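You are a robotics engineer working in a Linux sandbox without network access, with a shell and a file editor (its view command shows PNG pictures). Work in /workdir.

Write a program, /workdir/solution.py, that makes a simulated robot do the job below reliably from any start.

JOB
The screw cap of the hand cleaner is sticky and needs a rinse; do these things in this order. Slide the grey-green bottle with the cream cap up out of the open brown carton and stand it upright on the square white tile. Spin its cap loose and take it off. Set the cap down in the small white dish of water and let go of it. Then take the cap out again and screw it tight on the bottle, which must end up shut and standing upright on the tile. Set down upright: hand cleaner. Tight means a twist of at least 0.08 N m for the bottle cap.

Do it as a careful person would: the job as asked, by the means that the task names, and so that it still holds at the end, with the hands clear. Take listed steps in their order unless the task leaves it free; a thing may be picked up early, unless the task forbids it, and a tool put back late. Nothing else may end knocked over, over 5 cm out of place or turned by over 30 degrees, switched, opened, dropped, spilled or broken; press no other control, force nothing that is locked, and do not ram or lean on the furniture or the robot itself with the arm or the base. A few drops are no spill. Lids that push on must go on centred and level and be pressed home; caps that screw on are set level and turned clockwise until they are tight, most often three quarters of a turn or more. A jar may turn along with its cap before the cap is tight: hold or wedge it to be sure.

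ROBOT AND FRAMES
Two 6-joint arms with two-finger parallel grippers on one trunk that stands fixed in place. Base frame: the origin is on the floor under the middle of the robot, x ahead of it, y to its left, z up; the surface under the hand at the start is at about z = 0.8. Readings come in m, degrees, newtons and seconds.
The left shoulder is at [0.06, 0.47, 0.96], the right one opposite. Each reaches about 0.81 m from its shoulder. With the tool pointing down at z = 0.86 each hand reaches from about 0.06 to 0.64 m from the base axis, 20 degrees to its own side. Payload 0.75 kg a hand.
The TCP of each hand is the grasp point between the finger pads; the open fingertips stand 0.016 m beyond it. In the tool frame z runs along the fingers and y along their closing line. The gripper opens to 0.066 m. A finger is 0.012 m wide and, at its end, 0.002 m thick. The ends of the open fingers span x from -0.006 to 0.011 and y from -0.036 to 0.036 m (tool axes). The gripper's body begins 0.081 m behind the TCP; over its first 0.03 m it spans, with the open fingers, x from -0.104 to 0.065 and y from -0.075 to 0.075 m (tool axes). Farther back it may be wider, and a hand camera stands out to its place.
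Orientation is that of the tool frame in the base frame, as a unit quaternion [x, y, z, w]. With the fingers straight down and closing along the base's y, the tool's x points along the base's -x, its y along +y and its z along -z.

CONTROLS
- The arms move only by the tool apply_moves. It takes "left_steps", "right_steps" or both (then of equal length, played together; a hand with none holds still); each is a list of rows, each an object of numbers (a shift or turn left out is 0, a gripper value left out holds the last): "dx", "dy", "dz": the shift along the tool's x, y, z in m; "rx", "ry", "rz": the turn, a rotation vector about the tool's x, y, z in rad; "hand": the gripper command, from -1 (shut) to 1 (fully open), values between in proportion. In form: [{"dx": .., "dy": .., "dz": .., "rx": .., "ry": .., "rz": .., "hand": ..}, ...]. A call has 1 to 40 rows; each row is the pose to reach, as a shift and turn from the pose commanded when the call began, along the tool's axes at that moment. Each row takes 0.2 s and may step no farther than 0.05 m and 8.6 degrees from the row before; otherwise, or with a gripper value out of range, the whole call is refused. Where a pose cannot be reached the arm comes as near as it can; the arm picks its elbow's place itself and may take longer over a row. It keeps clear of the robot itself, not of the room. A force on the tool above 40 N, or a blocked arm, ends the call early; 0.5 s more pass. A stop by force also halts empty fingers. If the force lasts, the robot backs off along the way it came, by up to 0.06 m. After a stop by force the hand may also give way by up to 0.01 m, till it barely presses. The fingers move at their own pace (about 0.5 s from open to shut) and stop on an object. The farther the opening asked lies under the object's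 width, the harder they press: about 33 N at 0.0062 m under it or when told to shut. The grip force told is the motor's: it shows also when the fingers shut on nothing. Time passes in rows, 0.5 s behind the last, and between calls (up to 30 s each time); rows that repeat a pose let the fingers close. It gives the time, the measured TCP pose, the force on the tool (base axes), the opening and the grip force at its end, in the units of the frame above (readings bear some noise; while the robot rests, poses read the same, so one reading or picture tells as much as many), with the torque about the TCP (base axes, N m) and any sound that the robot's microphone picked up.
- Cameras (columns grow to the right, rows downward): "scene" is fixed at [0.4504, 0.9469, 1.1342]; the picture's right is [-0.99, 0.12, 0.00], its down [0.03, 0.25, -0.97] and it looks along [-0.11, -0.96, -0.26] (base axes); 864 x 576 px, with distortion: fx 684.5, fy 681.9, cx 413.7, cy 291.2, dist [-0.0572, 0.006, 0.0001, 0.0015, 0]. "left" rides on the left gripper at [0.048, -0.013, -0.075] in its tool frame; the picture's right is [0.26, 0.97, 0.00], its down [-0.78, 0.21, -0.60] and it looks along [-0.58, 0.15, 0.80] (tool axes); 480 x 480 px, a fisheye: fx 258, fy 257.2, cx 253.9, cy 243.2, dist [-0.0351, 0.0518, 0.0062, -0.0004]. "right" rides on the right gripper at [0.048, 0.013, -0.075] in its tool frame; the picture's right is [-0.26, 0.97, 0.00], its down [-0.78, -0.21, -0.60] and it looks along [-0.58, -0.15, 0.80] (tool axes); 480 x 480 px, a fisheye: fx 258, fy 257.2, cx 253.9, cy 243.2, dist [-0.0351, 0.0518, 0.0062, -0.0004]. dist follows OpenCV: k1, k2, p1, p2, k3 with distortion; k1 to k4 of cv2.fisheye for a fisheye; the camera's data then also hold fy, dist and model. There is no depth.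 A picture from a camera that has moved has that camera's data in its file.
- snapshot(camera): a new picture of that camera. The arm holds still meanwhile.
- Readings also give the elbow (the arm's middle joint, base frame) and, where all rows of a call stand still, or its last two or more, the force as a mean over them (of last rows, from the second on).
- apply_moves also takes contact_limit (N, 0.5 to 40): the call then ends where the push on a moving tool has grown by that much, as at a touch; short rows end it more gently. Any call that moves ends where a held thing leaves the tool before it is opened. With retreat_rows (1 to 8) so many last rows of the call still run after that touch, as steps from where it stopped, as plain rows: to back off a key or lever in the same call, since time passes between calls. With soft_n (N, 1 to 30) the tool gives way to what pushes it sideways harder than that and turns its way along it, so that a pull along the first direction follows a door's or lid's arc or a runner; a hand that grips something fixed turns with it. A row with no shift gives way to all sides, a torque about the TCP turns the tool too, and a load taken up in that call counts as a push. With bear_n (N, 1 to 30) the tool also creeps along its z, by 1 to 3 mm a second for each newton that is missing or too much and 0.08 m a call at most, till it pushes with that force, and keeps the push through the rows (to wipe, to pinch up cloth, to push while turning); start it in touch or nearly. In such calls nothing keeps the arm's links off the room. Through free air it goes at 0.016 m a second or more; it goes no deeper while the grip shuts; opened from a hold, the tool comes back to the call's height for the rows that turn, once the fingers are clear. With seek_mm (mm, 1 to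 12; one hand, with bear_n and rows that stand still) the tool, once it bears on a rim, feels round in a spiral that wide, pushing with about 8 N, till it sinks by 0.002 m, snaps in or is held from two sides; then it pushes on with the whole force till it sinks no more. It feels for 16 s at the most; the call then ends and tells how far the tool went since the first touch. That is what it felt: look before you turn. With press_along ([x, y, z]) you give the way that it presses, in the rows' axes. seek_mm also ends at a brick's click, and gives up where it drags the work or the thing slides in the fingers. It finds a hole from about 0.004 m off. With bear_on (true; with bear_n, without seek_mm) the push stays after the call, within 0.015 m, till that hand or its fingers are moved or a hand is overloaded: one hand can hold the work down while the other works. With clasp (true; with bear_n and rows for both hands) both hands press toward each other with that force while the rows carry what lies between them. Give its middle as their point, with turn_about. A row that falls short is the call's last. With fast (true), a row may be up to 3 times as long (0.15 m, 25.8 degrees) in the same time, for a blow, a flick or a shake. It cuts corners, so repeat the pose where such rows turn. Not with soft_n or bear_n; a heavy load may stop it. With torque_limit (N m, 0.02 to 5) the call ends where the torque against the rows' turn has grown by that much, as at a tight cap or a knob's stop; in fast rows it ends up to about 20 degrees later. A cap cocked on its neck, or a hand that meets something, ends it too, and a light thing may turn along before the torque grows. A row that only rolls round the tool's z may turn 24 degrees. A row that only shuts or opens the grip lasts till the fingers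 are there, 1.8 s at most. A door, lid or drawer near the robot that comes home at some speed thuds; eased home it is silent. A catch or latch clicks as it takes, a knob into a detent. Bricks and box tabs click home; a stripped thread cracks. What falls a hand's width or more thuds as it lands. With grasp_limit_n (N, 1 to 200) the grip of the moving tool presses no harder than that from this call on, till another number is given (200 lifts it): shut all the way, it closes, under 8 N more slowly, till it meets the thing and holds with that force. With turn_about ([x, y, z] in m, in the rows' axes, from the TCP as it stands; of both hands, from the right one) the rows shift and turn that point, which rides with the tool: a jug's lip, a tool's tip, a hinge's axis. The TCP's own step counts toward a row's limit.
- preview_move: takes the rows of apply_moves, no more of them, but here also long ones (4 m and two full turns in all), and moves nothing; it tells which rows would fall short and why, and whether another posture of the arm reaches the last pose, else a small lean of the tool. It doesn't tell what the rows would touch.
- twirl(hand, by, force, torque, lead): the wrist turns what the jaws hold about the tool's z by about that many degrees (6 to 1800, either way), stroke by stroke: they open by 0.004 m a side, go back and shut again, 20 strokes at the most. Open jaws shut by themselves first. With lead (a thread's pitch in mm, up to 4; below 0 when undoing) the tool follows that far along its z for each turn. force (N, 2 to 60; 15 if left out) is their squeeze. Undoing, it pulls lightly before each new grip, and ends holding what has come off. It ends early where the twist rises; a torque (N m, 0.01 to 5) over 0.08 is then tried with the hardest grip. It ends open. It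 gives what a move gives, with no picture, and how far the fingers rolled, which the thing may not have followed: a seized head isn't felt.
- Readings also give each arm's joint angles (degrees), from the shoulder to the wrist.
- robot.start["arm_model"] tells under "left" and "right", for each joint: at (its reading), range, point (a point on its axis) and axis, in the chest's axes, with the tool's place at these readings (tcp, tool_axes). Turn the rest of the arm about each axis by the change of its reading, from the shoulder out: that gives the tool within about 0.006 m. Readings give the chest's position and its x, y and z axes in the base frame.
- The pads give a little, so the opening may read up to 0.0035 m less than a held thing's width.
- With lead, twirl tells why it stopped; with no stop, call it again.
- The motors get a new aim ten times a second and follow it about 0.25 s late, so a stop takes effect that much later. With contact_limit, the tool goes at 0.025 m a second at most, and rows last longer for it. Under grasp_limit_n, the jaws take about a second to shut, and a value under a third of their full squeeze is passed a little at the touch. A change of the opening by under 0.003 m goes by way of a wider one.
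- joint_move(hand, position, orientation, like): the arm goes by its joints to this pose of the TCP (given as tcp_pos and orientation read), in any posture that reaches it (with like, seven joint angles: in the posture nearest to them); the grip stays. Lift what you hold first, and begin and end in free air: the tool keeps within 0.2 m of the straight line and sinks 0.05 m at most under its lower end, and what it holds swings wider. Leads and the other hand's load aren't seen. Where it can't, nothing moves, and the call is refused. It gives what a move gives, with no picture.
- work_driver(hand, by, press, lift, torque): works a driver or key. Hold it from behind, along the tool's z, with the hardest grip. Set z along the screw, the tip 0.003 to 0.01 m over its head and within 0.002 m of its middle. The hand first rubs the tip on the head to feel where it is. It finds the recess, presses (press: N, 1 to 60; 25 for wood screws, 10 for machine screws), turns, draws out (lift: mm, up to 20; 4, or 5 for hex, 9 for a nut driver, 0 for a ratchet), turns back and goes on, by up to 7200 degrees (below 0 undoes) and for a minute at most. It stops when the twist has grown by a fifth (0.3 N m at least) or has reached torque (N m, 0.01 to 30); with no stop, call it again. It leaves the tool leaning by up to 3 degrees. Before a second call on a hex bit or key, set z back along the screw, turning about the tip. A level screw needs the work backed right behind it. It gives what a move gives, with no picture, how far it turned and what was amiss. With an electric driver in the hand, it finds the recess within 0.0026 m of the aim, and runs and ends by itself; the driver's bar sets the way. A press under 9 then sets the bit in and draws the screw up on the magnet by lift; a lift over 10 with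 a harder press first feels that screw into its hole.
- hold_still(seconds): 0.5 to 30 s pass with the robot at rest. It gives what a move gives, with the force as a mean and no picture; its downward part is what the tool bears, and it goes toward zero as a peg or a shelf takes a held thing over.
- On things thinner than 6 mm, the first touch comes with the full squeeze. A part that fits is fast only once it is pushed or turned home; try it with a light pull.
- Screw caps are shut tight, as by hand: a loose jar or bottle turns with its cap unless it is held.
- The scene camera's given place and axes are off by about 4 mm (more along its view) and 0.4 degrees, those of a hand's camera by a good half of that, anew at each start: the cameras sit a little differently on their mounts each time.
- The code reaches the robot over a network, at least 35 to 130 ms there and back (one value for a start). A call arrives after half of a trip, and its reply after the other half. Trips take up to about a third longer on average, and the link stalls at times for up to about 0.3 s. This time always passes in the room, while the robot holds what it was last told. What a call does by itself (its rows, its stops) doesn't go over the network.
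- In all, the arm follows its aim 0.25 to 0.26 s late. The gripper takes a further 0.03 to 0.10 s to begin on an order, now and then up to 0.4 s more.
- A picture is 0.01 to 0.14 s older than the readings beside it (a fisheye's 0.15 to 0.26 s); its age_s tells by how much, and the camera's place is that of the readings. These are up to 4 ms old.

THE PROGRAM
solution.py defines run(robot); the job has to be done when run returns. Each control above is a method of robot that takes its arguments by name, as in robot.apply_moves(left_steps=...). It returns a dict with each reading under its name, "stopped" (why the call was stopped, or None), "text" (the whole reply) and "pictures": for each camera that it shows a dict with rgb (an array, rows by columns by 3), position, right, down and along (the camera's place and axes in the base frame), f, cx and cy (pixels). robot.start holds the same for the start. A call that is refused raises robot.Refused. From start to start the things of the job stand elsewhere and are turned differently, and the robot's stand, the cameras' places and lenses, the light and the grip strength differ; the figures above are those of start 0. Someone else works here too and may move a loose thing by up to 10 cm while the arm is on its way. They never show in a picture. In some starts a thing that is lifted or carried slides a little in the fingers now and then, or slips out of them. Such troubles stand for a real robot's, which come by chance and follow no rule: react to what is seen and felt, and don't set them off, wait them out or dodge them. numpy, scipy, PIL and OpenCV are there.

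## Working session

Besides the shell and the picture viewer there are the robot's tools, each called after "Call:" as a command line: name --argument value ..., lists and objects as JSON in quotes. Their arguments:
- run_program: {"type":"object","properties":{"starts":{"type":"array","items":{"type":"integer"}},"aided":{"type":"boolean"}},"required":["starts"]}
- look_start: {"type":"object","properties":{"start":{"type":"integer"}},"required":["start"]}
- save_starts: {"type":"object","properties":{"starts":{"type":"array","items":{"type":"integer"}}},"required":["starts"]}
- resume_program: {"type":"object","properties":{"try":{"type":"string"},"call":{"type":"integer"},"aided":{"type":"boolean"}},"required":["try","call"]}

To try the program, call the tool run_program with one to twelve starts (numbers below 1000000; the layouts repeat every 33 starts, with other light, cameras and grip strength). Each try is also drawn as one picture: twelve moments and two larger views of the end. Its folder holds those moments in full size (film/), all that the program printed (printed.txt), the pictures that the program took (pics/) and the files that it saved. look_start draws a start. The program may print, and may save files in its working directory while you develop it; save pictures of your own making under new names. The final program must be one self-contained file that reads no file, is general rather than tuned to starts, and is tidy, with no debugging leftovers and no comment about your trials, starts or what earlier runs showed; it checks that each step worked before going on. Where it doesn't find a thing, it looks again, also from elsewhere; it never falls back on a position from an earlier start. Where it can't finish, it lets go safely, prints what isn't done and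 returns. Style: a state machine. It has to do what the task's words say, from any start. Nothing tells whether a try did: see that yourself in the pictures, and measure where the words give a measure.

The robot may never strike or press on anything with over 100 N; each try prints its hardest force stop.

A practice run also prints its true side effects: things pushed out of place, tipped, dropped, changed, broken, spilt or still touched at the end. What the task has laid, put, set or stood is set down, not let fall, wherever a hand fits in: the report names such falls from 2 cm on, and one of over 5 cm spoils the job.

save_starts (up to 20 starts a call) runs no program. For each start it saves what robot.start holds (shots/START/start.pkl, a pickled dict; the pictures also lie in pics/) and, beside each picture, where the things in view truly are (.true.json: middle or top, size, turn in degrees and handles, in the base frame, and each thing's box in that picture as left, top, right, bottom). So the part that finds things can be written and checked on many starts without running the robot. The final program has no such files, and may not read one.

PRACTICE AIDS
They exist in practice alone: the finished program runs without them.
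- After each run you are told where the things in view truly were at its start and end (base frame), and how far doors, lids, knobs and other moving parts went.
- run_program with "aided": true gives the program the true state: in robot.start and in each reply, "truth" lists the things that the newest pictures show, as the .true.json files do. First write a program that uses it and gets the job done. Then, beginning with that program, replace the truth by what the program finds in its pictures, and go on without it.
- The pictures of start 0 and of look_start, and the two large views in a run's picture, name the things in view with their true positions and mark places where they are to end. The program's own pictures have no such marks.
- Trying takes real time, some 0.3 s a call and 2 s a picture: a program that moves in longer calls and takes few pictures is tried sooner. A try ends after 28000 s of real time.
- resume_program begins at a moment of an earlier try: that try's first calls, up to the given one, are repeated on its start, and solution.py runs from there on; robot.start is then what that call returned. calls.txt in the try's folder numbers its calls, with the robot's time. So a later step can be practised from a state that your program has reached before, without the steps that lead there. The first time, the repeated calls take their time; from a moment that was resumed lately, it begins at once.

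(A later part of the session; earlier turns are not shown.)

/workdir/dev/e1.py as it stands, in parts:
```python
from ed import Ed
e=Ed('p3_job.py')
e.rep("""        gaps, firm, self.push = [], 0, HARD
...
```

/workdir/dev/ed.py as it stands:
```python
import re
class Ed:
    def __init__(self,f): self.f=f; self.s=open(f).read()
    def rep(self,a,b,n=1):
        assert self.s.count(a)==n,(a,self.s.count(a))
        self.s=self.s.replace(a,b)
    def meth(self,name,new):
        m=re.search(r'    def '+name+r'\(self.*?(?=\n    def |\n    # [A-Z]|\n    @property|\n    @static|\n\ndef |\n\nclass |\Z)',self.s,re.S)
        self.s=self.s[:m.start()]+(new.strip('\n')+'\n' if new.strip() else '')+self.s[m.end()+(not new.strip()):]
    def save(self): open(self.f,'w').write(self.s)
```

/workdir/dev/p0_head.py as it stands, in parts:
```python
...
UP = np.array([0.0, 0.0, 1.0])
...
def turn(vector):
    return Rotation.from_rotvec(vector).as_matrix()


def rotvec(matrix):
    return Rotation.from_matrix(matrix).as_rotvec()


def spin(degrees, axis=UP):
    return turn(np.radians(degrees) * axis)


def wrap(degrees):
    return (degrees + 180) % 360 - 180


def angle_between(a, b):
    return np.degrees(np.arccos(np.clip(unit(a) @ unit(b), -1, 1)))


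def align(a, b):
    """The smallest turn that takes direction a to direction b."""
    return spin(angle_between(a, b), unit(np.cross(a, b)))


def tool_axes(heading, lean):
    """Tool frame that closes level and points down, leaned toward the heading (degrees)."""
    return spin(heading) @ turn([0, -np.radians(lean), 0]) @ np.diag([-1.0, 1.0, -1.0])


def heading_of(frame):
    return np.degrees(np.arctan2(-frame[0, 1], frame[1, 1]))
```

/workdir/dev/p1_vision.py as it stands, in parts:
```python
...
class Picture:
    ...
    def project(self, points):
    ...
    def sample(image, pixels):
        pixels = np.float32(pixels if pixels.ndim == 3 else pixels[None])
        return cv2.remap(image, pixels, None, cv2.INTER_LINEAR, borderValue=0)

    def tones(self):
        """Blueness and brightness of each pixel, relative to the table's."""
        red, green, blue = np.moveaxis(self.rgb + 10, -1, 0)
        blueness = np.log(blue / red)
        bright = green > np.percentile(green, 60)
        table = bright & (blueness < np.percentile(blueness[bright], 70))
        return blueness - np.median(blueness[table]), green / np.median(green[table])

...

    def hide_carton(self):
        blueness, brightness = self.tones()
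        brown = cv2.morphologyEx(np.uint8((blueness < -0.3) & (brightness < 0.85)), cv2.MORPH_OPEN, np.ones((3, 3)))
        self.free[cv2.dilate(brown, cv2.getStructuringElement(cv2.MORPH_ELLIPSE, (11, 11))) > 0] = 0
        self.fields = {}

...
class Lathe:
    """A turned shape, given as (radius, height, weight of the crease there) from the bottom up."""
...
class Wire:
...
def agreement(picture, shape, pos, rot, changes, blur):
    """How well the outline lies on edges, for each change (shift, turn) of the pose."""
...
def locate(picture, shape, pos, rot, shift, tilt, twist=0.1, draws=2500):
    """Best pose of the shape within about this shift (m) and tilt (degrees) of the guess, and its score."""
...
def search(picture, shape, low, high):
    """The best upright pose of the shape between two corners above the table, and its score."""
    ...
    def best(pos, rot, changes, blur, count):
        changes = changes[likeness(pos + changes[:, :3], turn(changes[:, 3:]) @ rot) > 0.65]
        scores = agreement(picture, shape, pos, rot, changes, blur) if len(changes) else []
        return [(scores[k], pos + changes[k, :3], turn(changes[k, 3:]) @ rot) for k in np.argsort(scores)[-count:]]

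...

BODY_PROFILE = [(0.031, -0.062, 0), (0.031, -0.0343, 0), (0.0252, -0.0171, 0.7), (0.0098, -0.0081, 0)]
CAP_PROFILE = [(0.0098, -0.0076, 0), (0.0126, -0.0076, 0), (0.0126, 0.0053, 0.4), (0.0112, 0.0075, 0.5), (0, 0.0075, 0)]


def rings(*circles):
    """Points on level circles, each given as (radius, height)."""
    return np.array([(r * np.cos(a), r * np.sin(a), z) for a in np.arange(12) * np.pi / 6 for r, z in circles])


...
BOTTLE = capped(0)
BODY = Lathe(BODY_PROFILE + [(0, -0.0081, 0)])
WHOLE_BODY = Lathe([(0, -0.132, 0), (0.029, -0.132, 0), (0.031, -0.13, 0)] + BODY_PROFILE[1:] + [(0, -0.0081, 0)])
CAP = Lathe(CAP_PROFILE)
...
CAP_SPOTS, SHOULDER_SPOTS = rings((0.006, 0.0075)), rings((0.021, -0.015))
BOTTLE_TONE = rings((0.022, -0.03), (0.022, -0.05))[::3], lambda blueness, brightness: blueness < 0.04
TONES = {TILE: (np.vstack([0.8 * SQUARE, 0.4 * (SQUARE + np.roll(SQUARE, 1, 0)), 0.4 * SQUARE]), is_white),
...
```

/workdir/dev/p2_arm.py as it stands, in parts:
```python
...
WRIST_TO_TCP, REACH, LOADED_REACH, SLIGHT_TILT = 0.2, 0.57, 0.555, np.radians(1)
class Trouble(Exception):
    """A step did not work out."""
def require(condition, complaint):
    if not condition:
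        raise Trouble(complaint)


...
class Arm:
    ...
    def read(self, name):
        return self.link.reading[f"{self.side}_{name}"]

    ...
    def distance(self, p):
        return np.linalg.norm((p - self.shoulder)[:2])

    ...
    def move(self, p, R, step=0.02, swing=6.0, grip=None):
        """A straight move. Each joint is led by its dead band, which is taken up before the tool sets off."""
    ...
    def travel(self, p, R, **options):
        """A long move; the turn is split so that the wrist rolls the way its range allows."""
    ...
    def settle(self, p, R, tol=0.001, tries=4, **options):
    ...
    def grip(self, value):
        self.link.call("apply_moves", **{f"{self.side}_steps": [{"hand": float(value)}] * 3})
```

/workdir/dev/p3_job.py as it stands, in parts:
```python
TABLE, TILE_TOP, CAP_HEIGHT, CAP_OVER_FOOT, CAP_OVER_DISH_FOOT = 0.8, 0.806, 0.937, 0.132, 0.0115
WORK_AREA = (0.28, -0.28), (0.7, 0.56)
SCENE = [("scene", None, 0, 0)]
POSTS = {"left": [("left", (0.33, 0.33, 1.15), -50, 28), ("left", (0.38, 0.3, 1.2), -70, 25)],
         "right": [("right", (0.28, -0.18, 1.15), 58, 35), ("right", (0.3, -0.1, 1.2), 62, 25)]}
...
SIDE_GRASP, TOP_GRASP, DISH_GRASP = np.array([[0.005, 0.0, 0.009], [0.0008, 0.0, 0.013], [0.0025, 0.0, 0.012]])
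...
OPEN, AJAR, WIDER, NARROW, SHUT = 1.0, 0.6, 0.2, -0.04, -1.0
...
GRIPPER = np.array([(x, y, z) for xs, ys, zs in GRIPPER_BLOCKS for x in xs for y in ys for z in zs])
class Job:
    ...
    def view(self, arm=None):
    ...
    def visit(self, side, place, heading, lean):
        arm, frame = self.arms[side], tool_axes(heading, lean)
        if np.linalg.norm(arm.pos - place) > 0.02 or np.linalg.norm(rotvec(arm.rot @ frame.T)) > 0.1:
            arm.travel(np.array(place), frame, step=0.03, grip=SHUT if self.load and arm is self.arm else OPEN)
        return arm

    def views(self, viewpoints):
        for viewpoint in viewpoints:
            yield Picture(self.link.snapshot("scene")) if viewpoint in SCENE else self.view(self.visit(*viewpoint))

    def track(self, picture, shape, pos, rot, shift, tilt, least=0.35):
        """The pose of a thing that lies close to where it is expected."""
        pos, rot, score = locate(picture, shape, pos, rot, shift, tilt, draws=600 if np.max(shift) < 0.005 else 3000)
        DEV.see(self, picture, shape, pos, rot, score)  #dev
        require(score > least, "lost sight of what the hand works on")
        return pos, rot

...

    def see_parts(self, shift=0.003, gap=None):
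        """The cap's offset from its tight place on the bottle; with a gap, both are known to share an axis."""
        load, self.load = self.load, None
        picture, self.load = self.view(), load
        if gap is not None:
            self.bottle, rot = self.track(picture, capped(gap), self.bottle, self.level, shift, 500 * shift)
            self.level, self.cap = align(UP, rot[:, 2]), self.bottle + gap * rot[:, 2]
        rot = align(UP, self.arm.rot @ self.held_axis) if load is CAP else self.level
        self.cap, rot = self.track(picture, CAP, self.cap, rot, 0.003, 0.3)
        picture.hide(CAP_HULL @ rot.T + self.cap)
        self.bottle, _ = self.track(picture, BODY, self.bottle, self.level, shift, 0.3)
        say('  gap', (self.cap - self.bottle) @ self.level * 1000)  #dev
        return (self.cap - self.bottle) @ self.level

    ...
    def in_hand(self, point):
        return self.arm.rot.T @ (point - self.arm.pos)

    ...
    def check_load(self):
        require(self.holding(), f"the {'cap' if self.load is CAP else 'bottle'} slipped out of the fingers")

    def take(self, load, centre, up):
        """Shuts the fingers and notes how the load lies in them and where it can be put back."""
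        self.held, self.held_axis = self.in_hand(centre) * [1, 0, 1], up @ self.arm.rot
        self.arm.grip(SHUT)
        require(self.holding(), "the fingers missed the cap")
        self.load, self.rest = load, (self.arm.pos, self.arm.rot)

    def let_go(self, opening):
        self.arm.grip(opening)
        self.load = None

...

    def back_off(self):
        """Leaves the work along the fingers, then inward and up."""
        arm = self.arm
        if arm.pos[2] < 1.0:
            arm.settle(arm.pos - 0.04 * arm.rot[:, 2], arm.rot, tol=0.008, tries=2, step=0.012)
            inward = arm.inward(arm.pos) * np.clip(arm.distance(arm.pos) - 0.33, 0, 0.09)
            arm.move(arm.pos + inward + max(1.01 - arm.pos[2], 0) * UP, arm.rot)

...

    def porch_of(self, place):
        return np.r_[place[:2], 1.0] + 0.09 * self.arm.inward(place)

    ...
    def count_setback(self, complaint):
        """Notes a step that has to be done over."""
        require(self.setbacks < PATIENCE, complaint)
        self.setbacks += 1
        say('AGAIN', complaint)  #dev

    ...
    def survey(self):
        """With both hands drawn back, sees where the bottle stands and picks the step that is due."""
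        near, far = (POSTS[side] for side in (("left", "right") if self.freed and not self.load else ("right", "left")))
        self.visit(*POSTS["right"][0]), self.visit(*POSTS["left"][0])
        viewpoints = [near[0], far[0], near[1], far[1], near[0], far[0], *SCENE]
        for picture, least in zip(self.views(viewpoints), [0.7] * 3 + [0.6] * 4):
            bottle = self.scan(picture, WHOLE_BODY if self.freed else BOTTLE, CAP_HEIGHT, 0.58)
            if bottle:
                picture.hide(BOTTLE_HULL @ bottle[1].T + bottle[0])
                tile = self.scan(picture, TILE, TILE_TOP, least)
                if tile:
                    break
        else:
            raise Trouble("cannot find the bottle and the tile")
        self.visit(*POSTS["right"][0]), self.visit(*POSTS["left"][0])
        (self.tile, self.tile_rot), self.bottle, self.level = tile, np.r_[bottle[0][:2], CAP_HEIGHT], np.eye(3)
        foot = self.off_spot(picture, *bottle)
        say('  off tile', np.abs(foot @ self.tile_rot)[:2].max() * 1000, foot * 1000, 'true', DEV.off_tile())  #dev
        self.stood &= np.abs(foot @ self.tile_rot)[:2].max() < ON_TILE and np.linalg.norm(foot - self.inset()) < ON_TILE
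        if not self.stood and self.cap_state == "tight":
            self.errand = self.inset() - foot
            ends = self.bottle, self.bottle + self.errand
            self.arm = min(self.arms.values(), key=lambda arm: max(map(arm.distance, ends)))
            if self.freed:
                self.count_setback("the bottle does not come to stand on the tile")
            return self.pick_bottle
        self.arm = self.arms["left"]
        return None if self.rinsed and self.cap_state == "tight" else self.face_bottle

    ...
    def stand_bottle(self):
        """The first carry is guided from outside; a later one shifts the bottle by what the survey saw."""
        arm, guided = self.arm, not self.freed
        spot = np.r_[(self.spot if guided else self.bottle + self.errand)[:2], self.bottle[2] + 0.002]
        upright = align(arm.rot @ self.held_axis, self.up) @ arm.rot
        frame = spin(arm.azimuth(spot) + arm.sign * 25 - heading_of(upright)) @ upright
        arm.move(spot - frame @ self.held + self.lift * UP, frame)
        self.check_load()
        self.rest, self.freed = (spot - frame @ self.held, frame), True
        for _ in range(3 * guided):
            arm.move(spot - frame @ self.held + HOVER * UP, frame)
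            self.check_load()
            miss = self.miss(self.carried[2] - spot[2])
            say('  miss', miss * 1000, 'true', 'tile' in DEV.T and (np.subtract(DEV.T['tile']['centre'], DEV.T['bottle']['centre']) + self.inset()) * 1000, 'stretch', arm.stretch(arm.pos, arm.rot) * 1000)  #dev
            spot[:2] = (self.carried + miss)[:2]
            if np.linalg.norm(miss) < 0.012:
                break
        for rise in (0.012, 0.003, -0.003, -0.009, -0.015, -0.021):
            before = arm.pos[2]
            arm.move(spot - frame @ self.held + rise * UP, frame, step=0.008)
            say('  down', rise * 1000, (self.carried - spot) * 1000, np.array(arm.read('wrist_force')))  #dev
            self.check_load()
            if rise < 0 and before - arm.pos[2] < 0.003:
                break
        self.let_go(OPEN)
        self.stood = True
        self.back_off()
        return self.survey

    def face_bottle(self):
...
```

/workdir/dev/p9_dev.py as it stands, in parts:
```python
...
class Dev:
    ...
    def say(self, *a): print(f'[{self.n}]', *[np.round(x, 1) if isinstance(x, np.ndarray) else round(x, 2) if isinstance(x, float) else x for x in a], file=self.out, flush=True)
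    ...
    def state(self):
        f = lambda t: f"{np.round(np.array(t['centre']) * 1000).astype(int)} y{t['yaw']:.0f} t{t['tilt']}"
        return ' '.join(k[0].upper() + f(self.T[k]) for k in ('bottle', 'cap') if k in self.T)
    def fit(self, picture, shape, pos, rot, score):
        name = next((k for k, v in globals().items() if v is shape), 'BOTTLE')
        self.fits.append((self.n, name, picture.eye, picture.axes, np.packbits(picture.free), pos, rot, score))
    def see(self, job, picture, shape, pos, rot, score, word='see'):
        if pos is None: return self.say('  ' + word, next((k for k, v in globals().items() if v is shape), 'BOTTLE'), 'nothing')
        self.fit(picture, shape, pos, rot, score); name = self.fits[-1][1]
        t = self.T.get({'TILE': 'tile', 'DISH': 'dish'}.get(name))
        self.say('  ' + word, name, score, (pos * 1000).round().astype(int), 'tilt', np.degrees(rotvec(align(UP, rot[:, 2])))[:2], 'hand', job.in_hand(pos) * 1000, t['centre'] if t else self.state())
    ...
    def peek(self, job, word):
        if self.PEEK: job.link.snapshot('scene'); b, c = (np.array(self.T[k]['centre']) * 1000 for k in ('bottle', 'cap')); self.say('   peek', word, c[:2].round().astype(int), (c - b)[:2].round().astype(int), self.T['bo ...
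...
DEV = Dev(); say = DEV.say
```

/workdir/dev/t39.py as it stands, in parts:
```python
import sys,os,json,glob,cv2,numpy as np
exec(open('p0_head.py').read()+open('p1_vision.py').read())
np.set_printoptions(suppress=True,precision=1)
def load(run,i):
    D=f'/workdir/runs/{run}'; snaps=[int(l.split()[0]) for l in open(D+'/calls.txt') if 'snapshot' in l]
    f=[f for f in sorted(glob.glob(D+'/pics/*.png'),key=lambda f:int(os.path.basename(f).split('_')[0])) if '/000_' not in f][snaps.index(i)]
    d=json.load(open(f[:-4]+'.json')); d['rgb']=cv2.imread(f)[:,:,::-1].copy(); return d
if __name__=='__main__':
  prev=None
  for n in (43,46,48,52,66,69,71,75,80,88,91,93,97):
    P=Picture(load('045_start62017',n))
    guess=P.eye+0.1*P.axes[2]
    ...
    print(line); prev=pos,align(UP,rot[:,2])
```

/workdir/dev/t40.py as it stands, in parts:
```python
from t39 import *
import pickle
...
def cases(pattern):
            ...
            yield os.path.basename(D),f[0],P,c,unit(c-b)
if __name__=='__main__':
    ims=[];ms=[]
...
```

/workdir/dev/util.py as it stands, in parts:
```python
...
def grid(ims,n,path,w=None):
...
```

View /workdir/v/a.jpg

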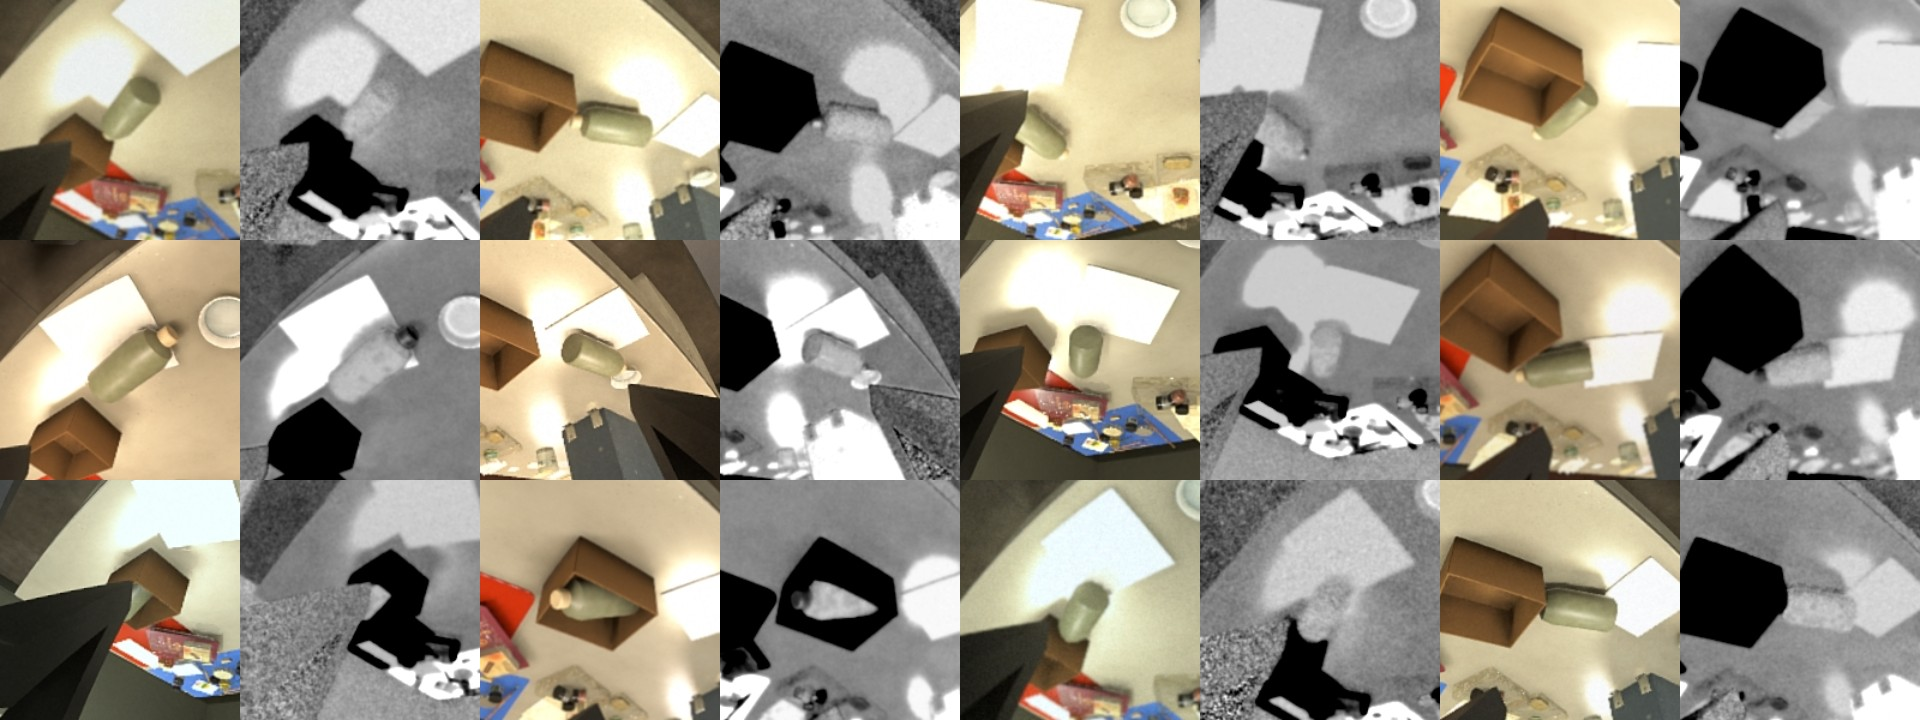

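```bash
cd /workdir/dev; cat > t41.py <<'E'
from t40 import *
import time
from multiprocessing import Pool
FULL=Lathe([(0, -0.132, 0), (0.029, -0.132, 0.5), (0.031, -0.13, 0)] + BODY_PROFILE[1:] + CAP_PROFILE)
INSIDE=np.vstack([rings((0.018,-0.035),(0.018,-0.065),(0.018,-0.095),(0.018,-0.12))[::5]])
def olive(picture):
    blueness, brightness = picture.tones()
    warmth = np.log((picture.rgb[..., 0] + 10) / (picture.rgb[..., 1] + 10))
    table = (np.abs(blueness) < 0.03) & (np.abs(brightness - 1) < 0.3)
    return np.uint8((warmth < np.median(warmth[table]) - 0.005) & (brightness < 0.85) & (blueness < 0.06)) * picture.free
def search_fallen(picture, low, high):
    random, fitting = np.random.default_rng(0), olive(picture)
    hits=[]
    for tilt in np.radians([12, 25, 40, 55, 70, 90]):
        for heading in range(0, 360, 20):
            rot = spin(heading) @ turn([0, tilt, 0])
            height = 0.803 + 0.031 * np.sin(tilt) + 0.132 * np.cos(tilt)
            places = random.uniform((*low, height - 0.015), (*high, height + 0.015), (12000, 3))
            pixels = picture.project(INSIDE @ rot.T + places[:, None])
            places = places[picture.sample(fitting, pixels).mean(1) > 0.6]
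            for place in places[:1]*0+places.mean(0) if False else []: pass
            if len(places):
                cells = np.round(places[:, :2] / 0.08)
                for cell in np.unique(cells, axis=0):
                    near = places[(cells == cell).all(1)]
                    changes = np.c_[np.repeat(near - near[0], 6, 0), np.zeros((6 * len(near), 3))] + random.normal(size=(6 * len(near), 6)) * ([0.004] * 3 + [0.09] * 3)
                    s = agreement(picture, FULL, near[0], rot, changes, 1.5); k = s.argmax()
                    hits.append((s[k], near[0] + changes[k, :3], turn(changes[k, 3:]) @ rot))
    fits = [locate(picture, FULL, pos, rot, 0.007, 5, 5, 900) for _, pos, rot in sorted(hits, key=lambda h: -h[0])[:12]]
    return max(fits, key=lambda f: f[2], default=(None, None, 0))
def job(x):
    run,n,P,c,a=x; t=time.process_time()
    pos,rot,s=search_fallen(P,(0.28,-0.28),(0.7,0.56))
    up=search(P,BOTTLE,(0.28,-0.28,0.937),(0.7,0.56))[2]
    return f'{run[4:]} {n} tilt{angle_between(a,UP):.0f} '+(f's {s:.2f} d {np.linalg.norm(pos-c)*1000:.0f} a {angle_between(rot[:,2],a):.0f}' if s else 'none')+f' up {up:.2f} t {time.process_time()-t:.0f}'
if __name__=='__main__':
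    cv2.setNumThreads(1)
    with Pool(os.cpu_count()) as p: R=p.map(job,list(cases(sys.argv[1])))
    for k in range(0,len(R),5): print(R[k].split(' s ')[0], ' | '.join(r.split(' ',3)[3] for r in R[k:k+5]))
E
nproc; time OMP_NUM_THREADS=1 python t41.py '046*'
```

```text
2
start0 24 tilt90 s 0.35 d 251 a 117 up 0.37 t 4 | s 0.43 d 22 a 27 up 0.35 t 4 | s 0.35 d 201 a 103 up 0.38 t 4 | s 0.58 d 21 a 4 up 0.35 t 5 | s 0.70 d 37 a 2 up 0.42 t 18
start1 22 tilt90 s 0.47 d 223 a 158 up 0.33 t 6 | s 0.66 d 12 a 29 up 0.39 t 8 | s 0.39 d 567 a 129 up 0.31 t 6 | s 0.44 d 146 a 170 up 0.38 t 5 | s 0.60 d 9 a 1 up 0.28 t 4
start2 22 tilt90 s 0.60 d 192 a 166 up 0.38 t 4 | s 0.33 d 639 a 5 up 0.37 t 5 | s 0.44 d 194 a 162 up 0.40 t 4 | s 0.50 d 151 a 176 up 0.32 t 6 | s 0.63 d 14 a 2 up 0.31 t 4
start3 25 tilt90 s 0.32 d 532 a 57 up 0.37 t 7 | s 0.28 d 333 a 120 up 0.39 t 8 | s 0.28 d 109 a 64 up 0.35 t 8 | s 0.35 d 154 a 88 up 0.36 t 6 | s 0.36 d 125 a 26 up 0.38 t 31
start4 24 tilt10 s 0.71 d 28 a 3 up 0.68 t 7 | s 0.70 d 31 a 6 up 0.80 t 7 | s 0.71 d 27 a 2 up 0.74 t 7 | s 0.80 d 37 a 5 up 0.82 t 8 | s 0.73 d 7 a 1 up 0.80 t 7
start5 26 tilt0 s 0.35 d 351 a 69 up 0.46 t 5 | s 0.52 d 79 a 18 up 0.43 t 9 | s 0.63 d 75 a 27 up 0.54 t 9 | s 0.52 d 81 a 19 up 0.52 t 9 | s 0.47 d 175 a 8 up 0.54 t 10
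start6 28 tilt93 s 0.84 d 15 a 5 up 0.41 t 7 | s 0.55 d 41 a 20 up 0.33 t 8 | s 0.57 d 210 a 161 up 0.41 t 8 | s 0.54 d 29 a 29 up 0.29 t 7 | s 0.73 d 4 a 1 up 0.32 t 5
start7 25 tilt58 s 0.33 d 225 a 116 up 0.48 t 8 | s 0.38 d 381 a 80 up 0.39 t 6 | s 0.39 d 103 a 82 up 0.37 t 8 | s 0.39 d 59 a 54 up 0.38 t 8 | s 0.54 d 73 a 46 up 0.22 t 6
start8 26 tilt58 s 0.37 d 203 a 89 up 0.42 t 7 | s 0.54 d 20 a 3 up 0.35 t 5 | s 0.39 d 134 a 97 up 0.32 t 6 | s 0.64 d 25 a 3 up 0.31 t 9 | s 0.45 d 182 a 148 up 0.31 t 7
start9 26 tilt94 s 0.44 d 180 a 118 up 0.31 t 7 | s 0.41 d 39 a 17 up 0.34 t 7 | s 0.44 d 163 a 106 up 0.35 t 7 | s 0.58 d 20 a 2 up 0.39 t 8 | s 0.75 d 5 a 1 up 0.34 t 12
real	3m29.447s
user	5m56.020s
sys	0m18.409s
```

```bash
cd /workdir/dev; cat > t42.py <<'E'
from t41 import *
ims=[]
for k,(run,n,P,c,a) in enumerate(cases('046*')):
    if k//5 in (0,1,3,7) :
        u,v=P.project(c-0.06*a).astype(int); H,W=P.free.shape; u,v=np.clip([u,v],80,[W-80,H-80])
        m=np.dstack([olive(P)*255]*3).astype(np.uint8)
        ims+=[cv2.resize(x[v-80:v+80,u-80:u+80],(180,180)) for x in (P.data['rgb'],m)]
grid(ims,10,'/workdir/v/a.jpg')
E
python t42.py
```

```text
(no output)
```

View /workdir/v/a.jpg

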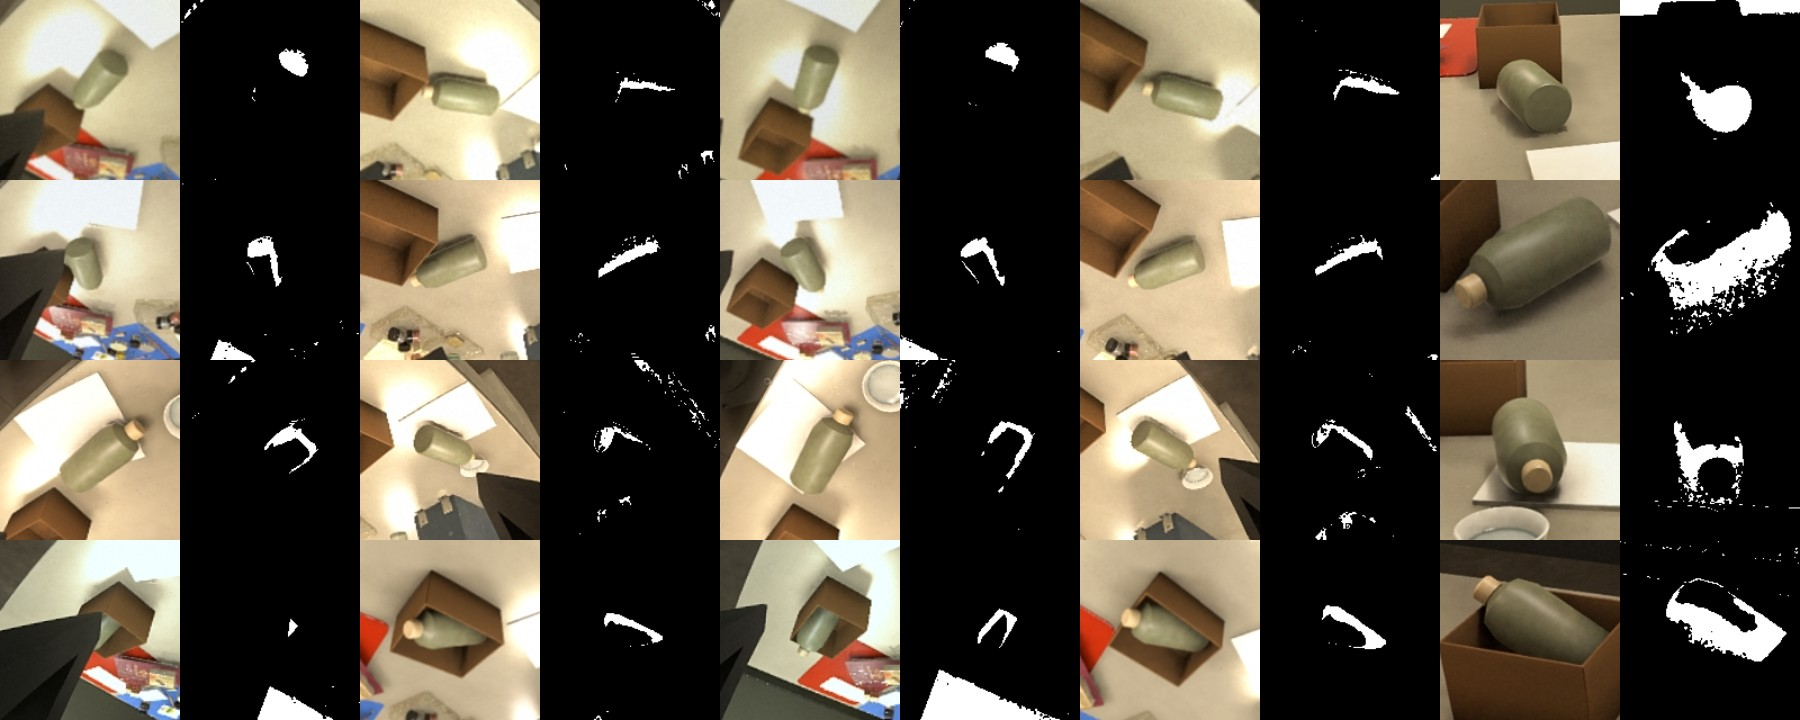

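```bash
cd /workdir/dev; cat > t42.py <<'E'
from t41 import *
ims=[]
def green(P):
    blueness, brightness = P.tones()
    warmth = np.log((P.rgb[..., 0] + 10) / (P.rgb[..., 1] + 10))
    table = (np.abs(blueness) < 0.03) & (np.abs(brightness - 1) < 0.3)
    return np.median(warmth[table]) - warmth - 0.3*blueness, blueness
for k,(run,n,P,c,a) in enumerate(cases('046*')):
    if k//5 in (0,1,3,6,7,9) :
        u,v=P.project(c-0.06*a).astype(int); H,W=P.free.shape; u,v=np.clip([u,v],110,[W-110,H-110])
        g,b=green(P); g=cv2.GaussianBlur(g,(0,0),1.2)
        m=np.dstack([(g>0.012)*(np.abs(b)<0.2)*120+(g>0.025)*(np.abs(b)<0.2)*135]*3).astype(np.uint8)
        ims+=[cv2.resize(x[v-110:v+110,u-110:u+110],(170,170)) for x in (P.data['rgb'],m)]
grid(ims,10,'/workdir/v/a.jpg')
E
python t42.py
```

```text
(no output)
```

View /workdir/v/a.jpg

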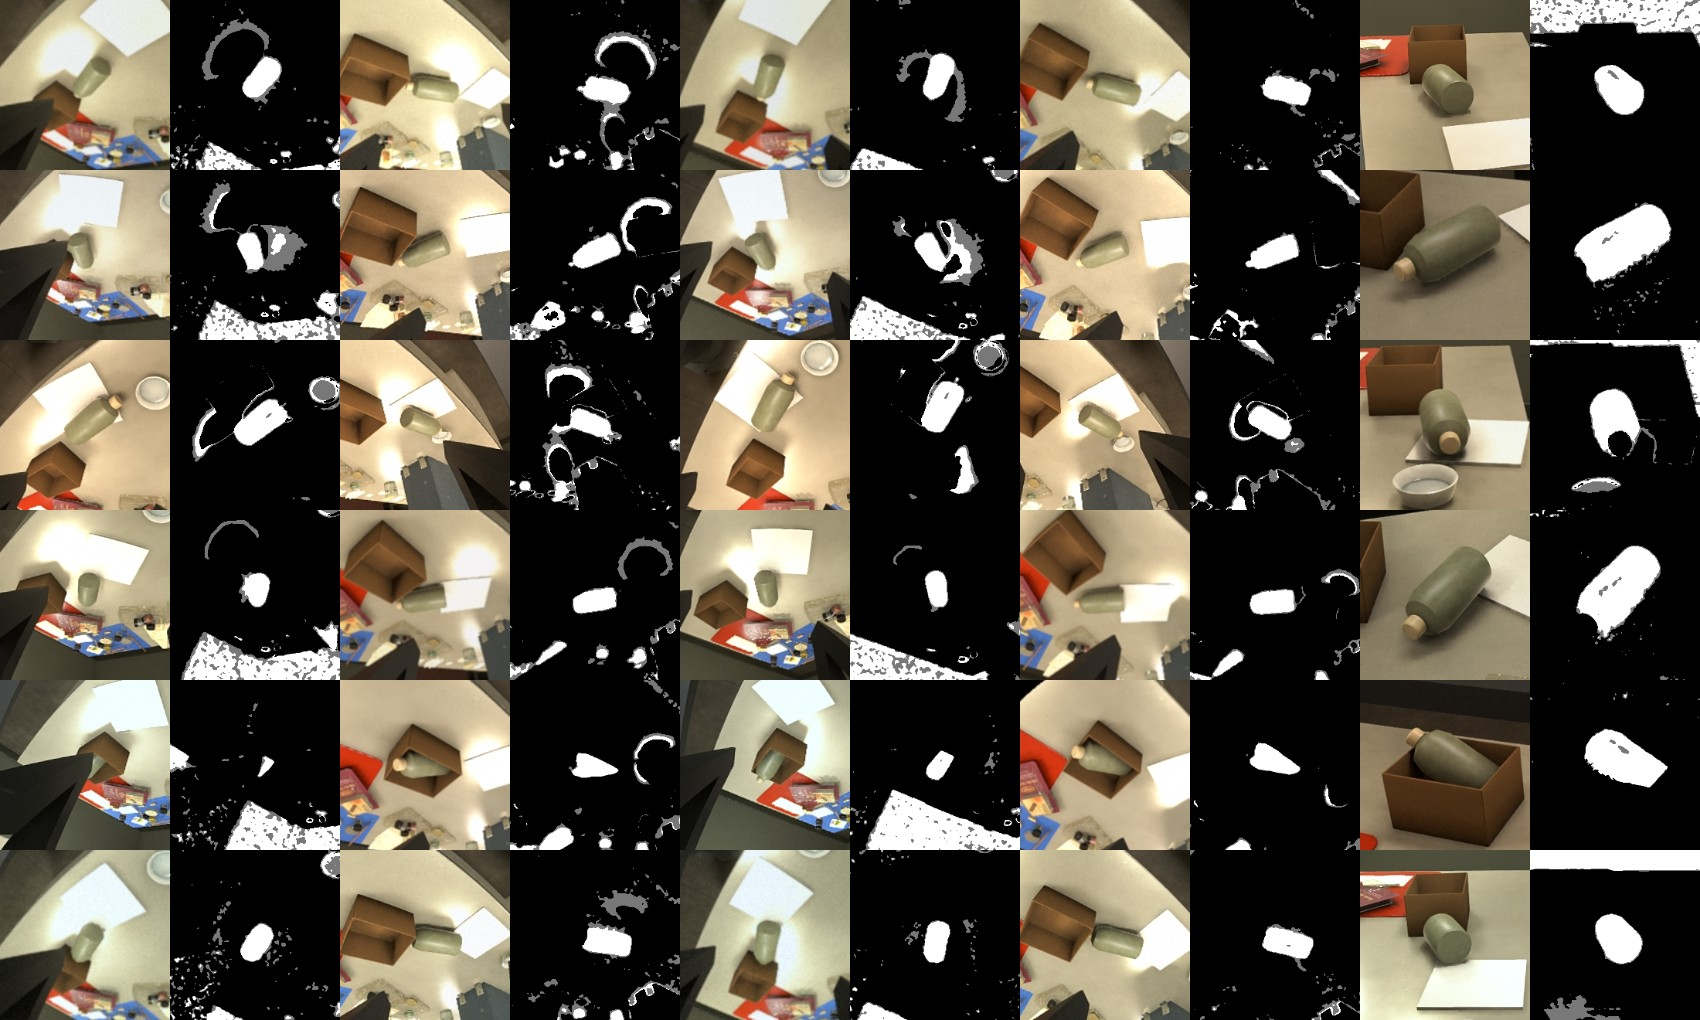

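```bash
cd /workdir/dev; python - <<'E'
from ed import Ed
e=Ed('p1_vision.py')
e.rep('''    def hide_carton(self):''','''    def olive(self):
        """Mask of the broad patches that are greener than the table."""
        blueness, brightness = self.tones()
        greenness = cv2.GaussianBlur(np.log((self.rgb[..., 1] + 10) / (self.rgb[..., 0] + 10)), (0, 0), 1.2)
        greenness -= np.median(greenness[(np.abs(blueness) < 0.03) & (np.abs(brightness - 1) < 0.3)])
        patches = np.uint8((greenness - 0.3 * blueness > 0.022) & (np.abs(blueness) < 0.2)) * self.free
        return cv2.morphologyEx(patches, cv2.MORPH_OPEN, np.ones((7, 7)))

    def hide_carton(self):''')
e.rep('''

BODY_PROFILE = ''','''

def search_fallen(picture, low, high):
    """The best pose of the bottle leaning or lying on the table between two corners, and its score."""
    random, olive, hits = np.random.default_rng(0), picture.olive(), []
    for tilt, heading in [(tilt, heading) for tilt in np.radians([15, 32, 50, 68, 90]) for heading in range(0, 360, 20)]:
        rot, height = spin(heading) @ turn([0, tilt, 0]), 0.803 + 0.031 * np.sin(tilt) + 0.132 * np.cos(tilt)
        places = random.uniform((*low, height - 0.015), (*high, height + 0.015), (12000, 3))
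        inside = picture.sample(olive, picture.project(BODY_SPOTS @ rot.T + places[:, None])).mean(1)
        for pos in places[np.argsort(-inside)[:3]] if inside.max() > 0.6 else []:
            changes = random.normal(size=(500, 6)) * np.repeat([0.007, 0.1], 3)
            scores = agreement(picture, WHOLE_BOTTLE, pos, rot, changes, 1.5)
            change = changes[scores.argmax()]
            hits.append((scores.max(), pos + change[:3], turn(change[3:]) @ rot))
    fits = [locate(picture, WHOLE_BOTTLE, *hit[1:], 0.007, 5, 5, 900)
            for hit in sorted(hits, key=lambda hit: -hit[0])[:16]]
    return max(fits, key=lambda fit: fit[2], default=(None, None, 0))


BODY_PROFILE = ''')
e.rep('''WHOLE_BODY = Lathe([(0, -0.132, 0), (0.029, -0.132, 0), (0.031, -0.13, 0)] + BODY_PROFILE[1:] + [(0, -0.0081, 0)])''',
'''WHOLE_BODY = Lathe(FOOT_PROFILE + BODY_PROFILE[1:] + [(0, -0.0081, 0)])
WHOLE_BOTTLE = Lathe(FOOT_PROFILE + BODY_PROFILE[1:] + CAP_PROFILE)''')
e.rep('''BODY_PROFILE = [''','''FOOT_PROFILE = [(0, -0.132, 0), (0.029, -0.132, 0), (0.031, -0.13, 0)]
BODY_PROFILE = [''')
e.rep('''BOTTLE_TONE = ''','''BODY_SPOTS = rings((0.02, -0.022), (0.025, -0.05), (0.025, -0.09), (0.025, -0.125))[::3]
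BOTTLE_TONE = ''')
e.save()
E
cat > t41.py <<'E'
from t40 import *
import time
from multiprocessing import Pool
def job(x):
    run,n,P,c,a=x; t=time.process_time()
    pos,rot,s=search_fallen(P,(0.28,-0.28),(0.7,0.56))
    return f'{run[4:]} {n} tilt{angle_between(a,UP):.0f} '+(f's {s:.2f} d {np.linalg.norm(pos-c)*1000:.0f} a {angle_between(rot[:,2],a):.0f}' if s else 'none')
if __name__=='__main__':
    cv2.setNumThreads(1)
    with Pool(os.cpu_count()) as p: R=p.map(job,list(cases(sys.argv[1])))
    for k in range(0,len(R),5): print(' '.join(R[k].split(' ')[:3]), ' | '.join(r.split(' ',3)[3] for r in R[k:k+5]))
E
time OMP_NUM_THREADS=1 python t41.py '046*'
```

```text
start0 24 tilt90 s 0.79 d 17 a 1 | s 0.67 d 167 a 153 | s 0.80 d 16 a 1 | s 0.62 d 164 a 174 | s 0.43 d 183 a 177
start1 22 tilt90 s 0.80 d 15 a 4 | s 0.70 d 9 a 28 | s 0.73 d 11 a 4 | s 0.67 d 16 a 3 | s 0.60 d 17 a 1
start2 22 tilt90 s 0.64 d 187 a 176 | s 0.52 d 19 a 32 | s 0.63 d 106 a 1 | s 0.70 d 17 a 2 | s 0.64 d 5 a 1
start3 25 tilt90 s 0.73 d 24 a 1 | s 0.73 d 25 a 11 | s 0.74 d 23 a 2 | s 0.76 d 10 a 2 | s 0.77 d 185 a 180
start4 24 tilt10 s 0.71 d 34 a 5 | s 0.70 d 32 a 6 | s 0.70 d 27 a 2 | s 0.80 d 38 a 5 | s 0.73 d 8 a 1
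start5 26 tilt0 none | s 0.52 d 88 a 20 | s 0.59 d 97 a 47 | s 0.54 d 74 a 21 | s 0.51 d 140 a 8
start6 28 tilt93 s 0.94 d 14 a 5 | s 0.62 d 39 a 38 | s 0.94 d 15 a 6 | s 0.58 d 31 a 7 | s 0.74 d 7 a 1
start7 25 tilt58 s 0.33 d 225 a 116 | s 0.53 d 23 a 7 | s 0.67 d 102 a 39 | s 0.55 d 14 a 1 | s 0.56 d 109 a 43
start8 26 tilt58 s 0.49 d 121 a 95 | s 0.57 d 56 a 1 | s 0.71 d 77 a 45 | s 0.64 d 24 a 4 | s 0.58 d 134 a 44
start9 26 tilt94 s 0.82 d 44 a 6 | s 0.57 d 175 a 140 | s 0.83 d 40 a 7 | s 0.60 d 161 a 142 | s 0.47 d 147 a 176
real	2m41.283s
user	4m52.806s
sys	0m7.442s
```

```bash
cd /workdir/dev; python - <<'E'
from ed import Ed
e=Ed('p3_job.py')
e.rep('''        else:
            raise Trouble("cannot find the bottle and the tile")
''','''        else:
            require(self.cap_state == "tight" and not bottle, "cannot find the bottle and the tile")
            self.count_setback("the bottle does not stand upright")
            return self.right_bottle
''')
e.rep('''        for rise in (0.012, 0.003, -0.003, -0.009, -0.015, -0.021):
            before = arm.pos[2]
            arm.move(spot - frame @ self.held + rise * UP, frame, step=0.008)
            say('  down', rise * 1000, (self.carried - spot) * 1000, np.array(arm.read('wrist_force')))  #dev
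            self.check_load()
            if rise < 0 and before - arm.pos[2] < 0.003:
                break
        self.let_go(OPEN)
        self.stood = True
        self.back_off()
        return self.survey
''','''        self.set_down(spot, frame)
        self.stood = True
        self.back_off()
        return self.survey

    def right_bottle(self):
        """Takes a bottle that leans or lies by its cap and swings it upright over its foot."""
        centre, rot = self.spot_fallen()
        arm = self.arm
        for back, shift, tilt in [(0.09, 0.012, 6), (0.04, 0.006, 4), (0.015, 0.004, 2)] + [(0, 0.003, 2)] * 3:
            if back > 0.02:
                turned, lean, _ = self.choose_swing(centre, rot[:, 2])
            place, frame = self.swing(centre, rot[:, 2], turned, lean)[0]
            goal = place - frame @ (SIDE_GRASP + [0, 0, back])
            if back > 0.05:
                arm.travel(np.r_[goal[:2], max(goal[2], 0.99)], frame, grip=AJAR)
            arm.settle(goal, frame, tries=2, step=0.012)
            centre, rot = self.track(self.view(), WHOLE_BOTTLE, centre, rot, shift, tilt, 0.4)
            if not back and np.linalg.norm((self.in_hand(centre) - SIDE_GRASP) * [1, 0.5, 0.7]) < 0.002:
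                break
        self.take(BOTTLE, centre, rot[:, 2])
        self.stood = self.freed = False
        for place, frame in self.swing(centre, rot[:, 2], turned, lean)[1:]:
            arm.move(place - frame @ self.held, frame)
            DEV.PEEK = True; DEV.peek(self, 'swing'); DEV.PEEK = False; say(DEV.state(), (self.carried - place) * 1000, arm.read('joint angles'), arm.read('width'))  #dev
            self.check_load()
        self.set_down(place - 0.008 * UP, frame)
        self.back_off()
        return self.survey
''')
e.rep('''    def back_off(self):''','''    def set_down(self, spot, frame):
        """Lowers the bottle until it sinks no more, and lets go."""
        arm = self.arm
        for rise in (0.012, 0.003, -0.003, -0.009, -0.015, -0.021):
            before = arm.pos[2]
            arm.move(spot - frame @ self.held + rise * UP, frame, step=0.008)
            say('  down', rise * 1000, (self.carried - spot) * 1000, np.array(arm.read('wrist_force')))  #dev
            self.check_load()
            if rise < 0 and before - arm.pos[2] < 0.003:
                break
        self.let_go(OPEN)

    def back_off(self):''')
e.rep('''    def porch_of(self, place):''','''    def swing(self, cap, axis, turned, lean):
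        """Places of the cap and tool frames on a fallen bottle's way up, for a grip turned and leaned so far on it."""
        foot, fall, poses = cap - CAP_OVER_FOOT * axis, rotvec(align(UP, axis)), []
        azimuth = self.arm.azimuth(foot)
        yaw = np.copysign(30, wrap(turned - azimuth)) - wrap(turned - azimuth)
        for share in np.linspace(0, 1, 6):
            rot = spin(share ** 3 * yaw) @ turn((1 - share) * fall)
            rise = 0.031 * (np.hypot(*rot[:2, 2]) - np.hypot(*axis[:2])) + 0.008 * share
            poses.append((foot + rise * UP + CAP_OVER_FOOT * rot[:, 2], rot @ tool_axes(turned, lean)))
        return poses

    def choose_swing(self, cap, axis):
        """The grip on a fallen bottle that keeps the hand high and within reach, and what speaks against it."""
        arm = self.arm

        def cost(turned, lean):
            poses = self.swing(cap, axis, turned, lean)
            stretch = max(arm.stretch(place - frame @ SIDE_GRASP, frame) for place, frame in poses)
            roll = abs(wrap(heading_of(poses[0][1]) - arm.azimuth(cap)))
            lowest = (cap + (GRIPPER - SIDE_GRASP) @ poses[0][1].T)[:, 2].min()
            return (4 * max(stretch - LOADED_REACH, 0) + max(0.9 - lowest, 0) + 4 * max(0.83 - lowest, 0)
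                    + 1e-4 * roll + 0.01 * max(roll - 155, 0) + 3e-4 * abs(lean - 50))

        grips = [(turned, lean, cost(turned, lean)) for turned in range(0, 360, 10) for lean in range(30, 91, 5)]
        say('  swing', arm.side, min(grips, key=lambda grip: grip[2]))  #dev
        return min(grips, key=lambda grip: grip[2])

    def porch_of(self, place):''')
e.rep('''    def see_parts(self''','''    def spot_fallen(self):
        """Finds a bottle that leans or lies, looks again from near by and picks the arm that reaches it best."""
        pictures = self.views(SCENE + POSTS["left"][:1] + POSTS["right"][:1])
        centre, rot, score = max((search_fallen(picture, *WORK_AREA) for picture in pictures), key=lambda fit: fit[2])
        require(score > 0.5, "cannot find the bottle")
        middle = centre - 0.07 * rot[:, 2]
        say('  far', centre * 1000, rot[:, 2] * 100, score, DEV.state())  #dev
        self.arm = arm = min(self.arms.values(), key=lambda arm: arm.distance(middle))
        arm.travel(self.porch_of(middle) + 0.03 * UP, tool_axes(arm.azimuth(middle), 25))
        picture = self.view()
        centre, rot, score = search_fallen(picture, middle[:2] - 0.12, middle[:2] + 0.12)
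        DEV.see(self, picture, WHOLE_BOTTLE, centre, rot, score, 'near'); say(rot[:, 2] * 100)  #dev
        require(score > 0.5, "the bottle is not where it was")
        costs = {}
        for self.arm in self.arms.values():
            costs[self.arm] = self.choose_swing(centre, rot[:, 2])[2] - 0.02 * (self.arm is arm)
        self.arm = min(costs, key=costs.get)
        if self.arm is not arm:
            self.visit(*POSTS[arm.side][0])
        return centre, rot

    def see_parts(self''')
e.save()
E
./mk_drop.sh high stand
```

```text
(no output)
```

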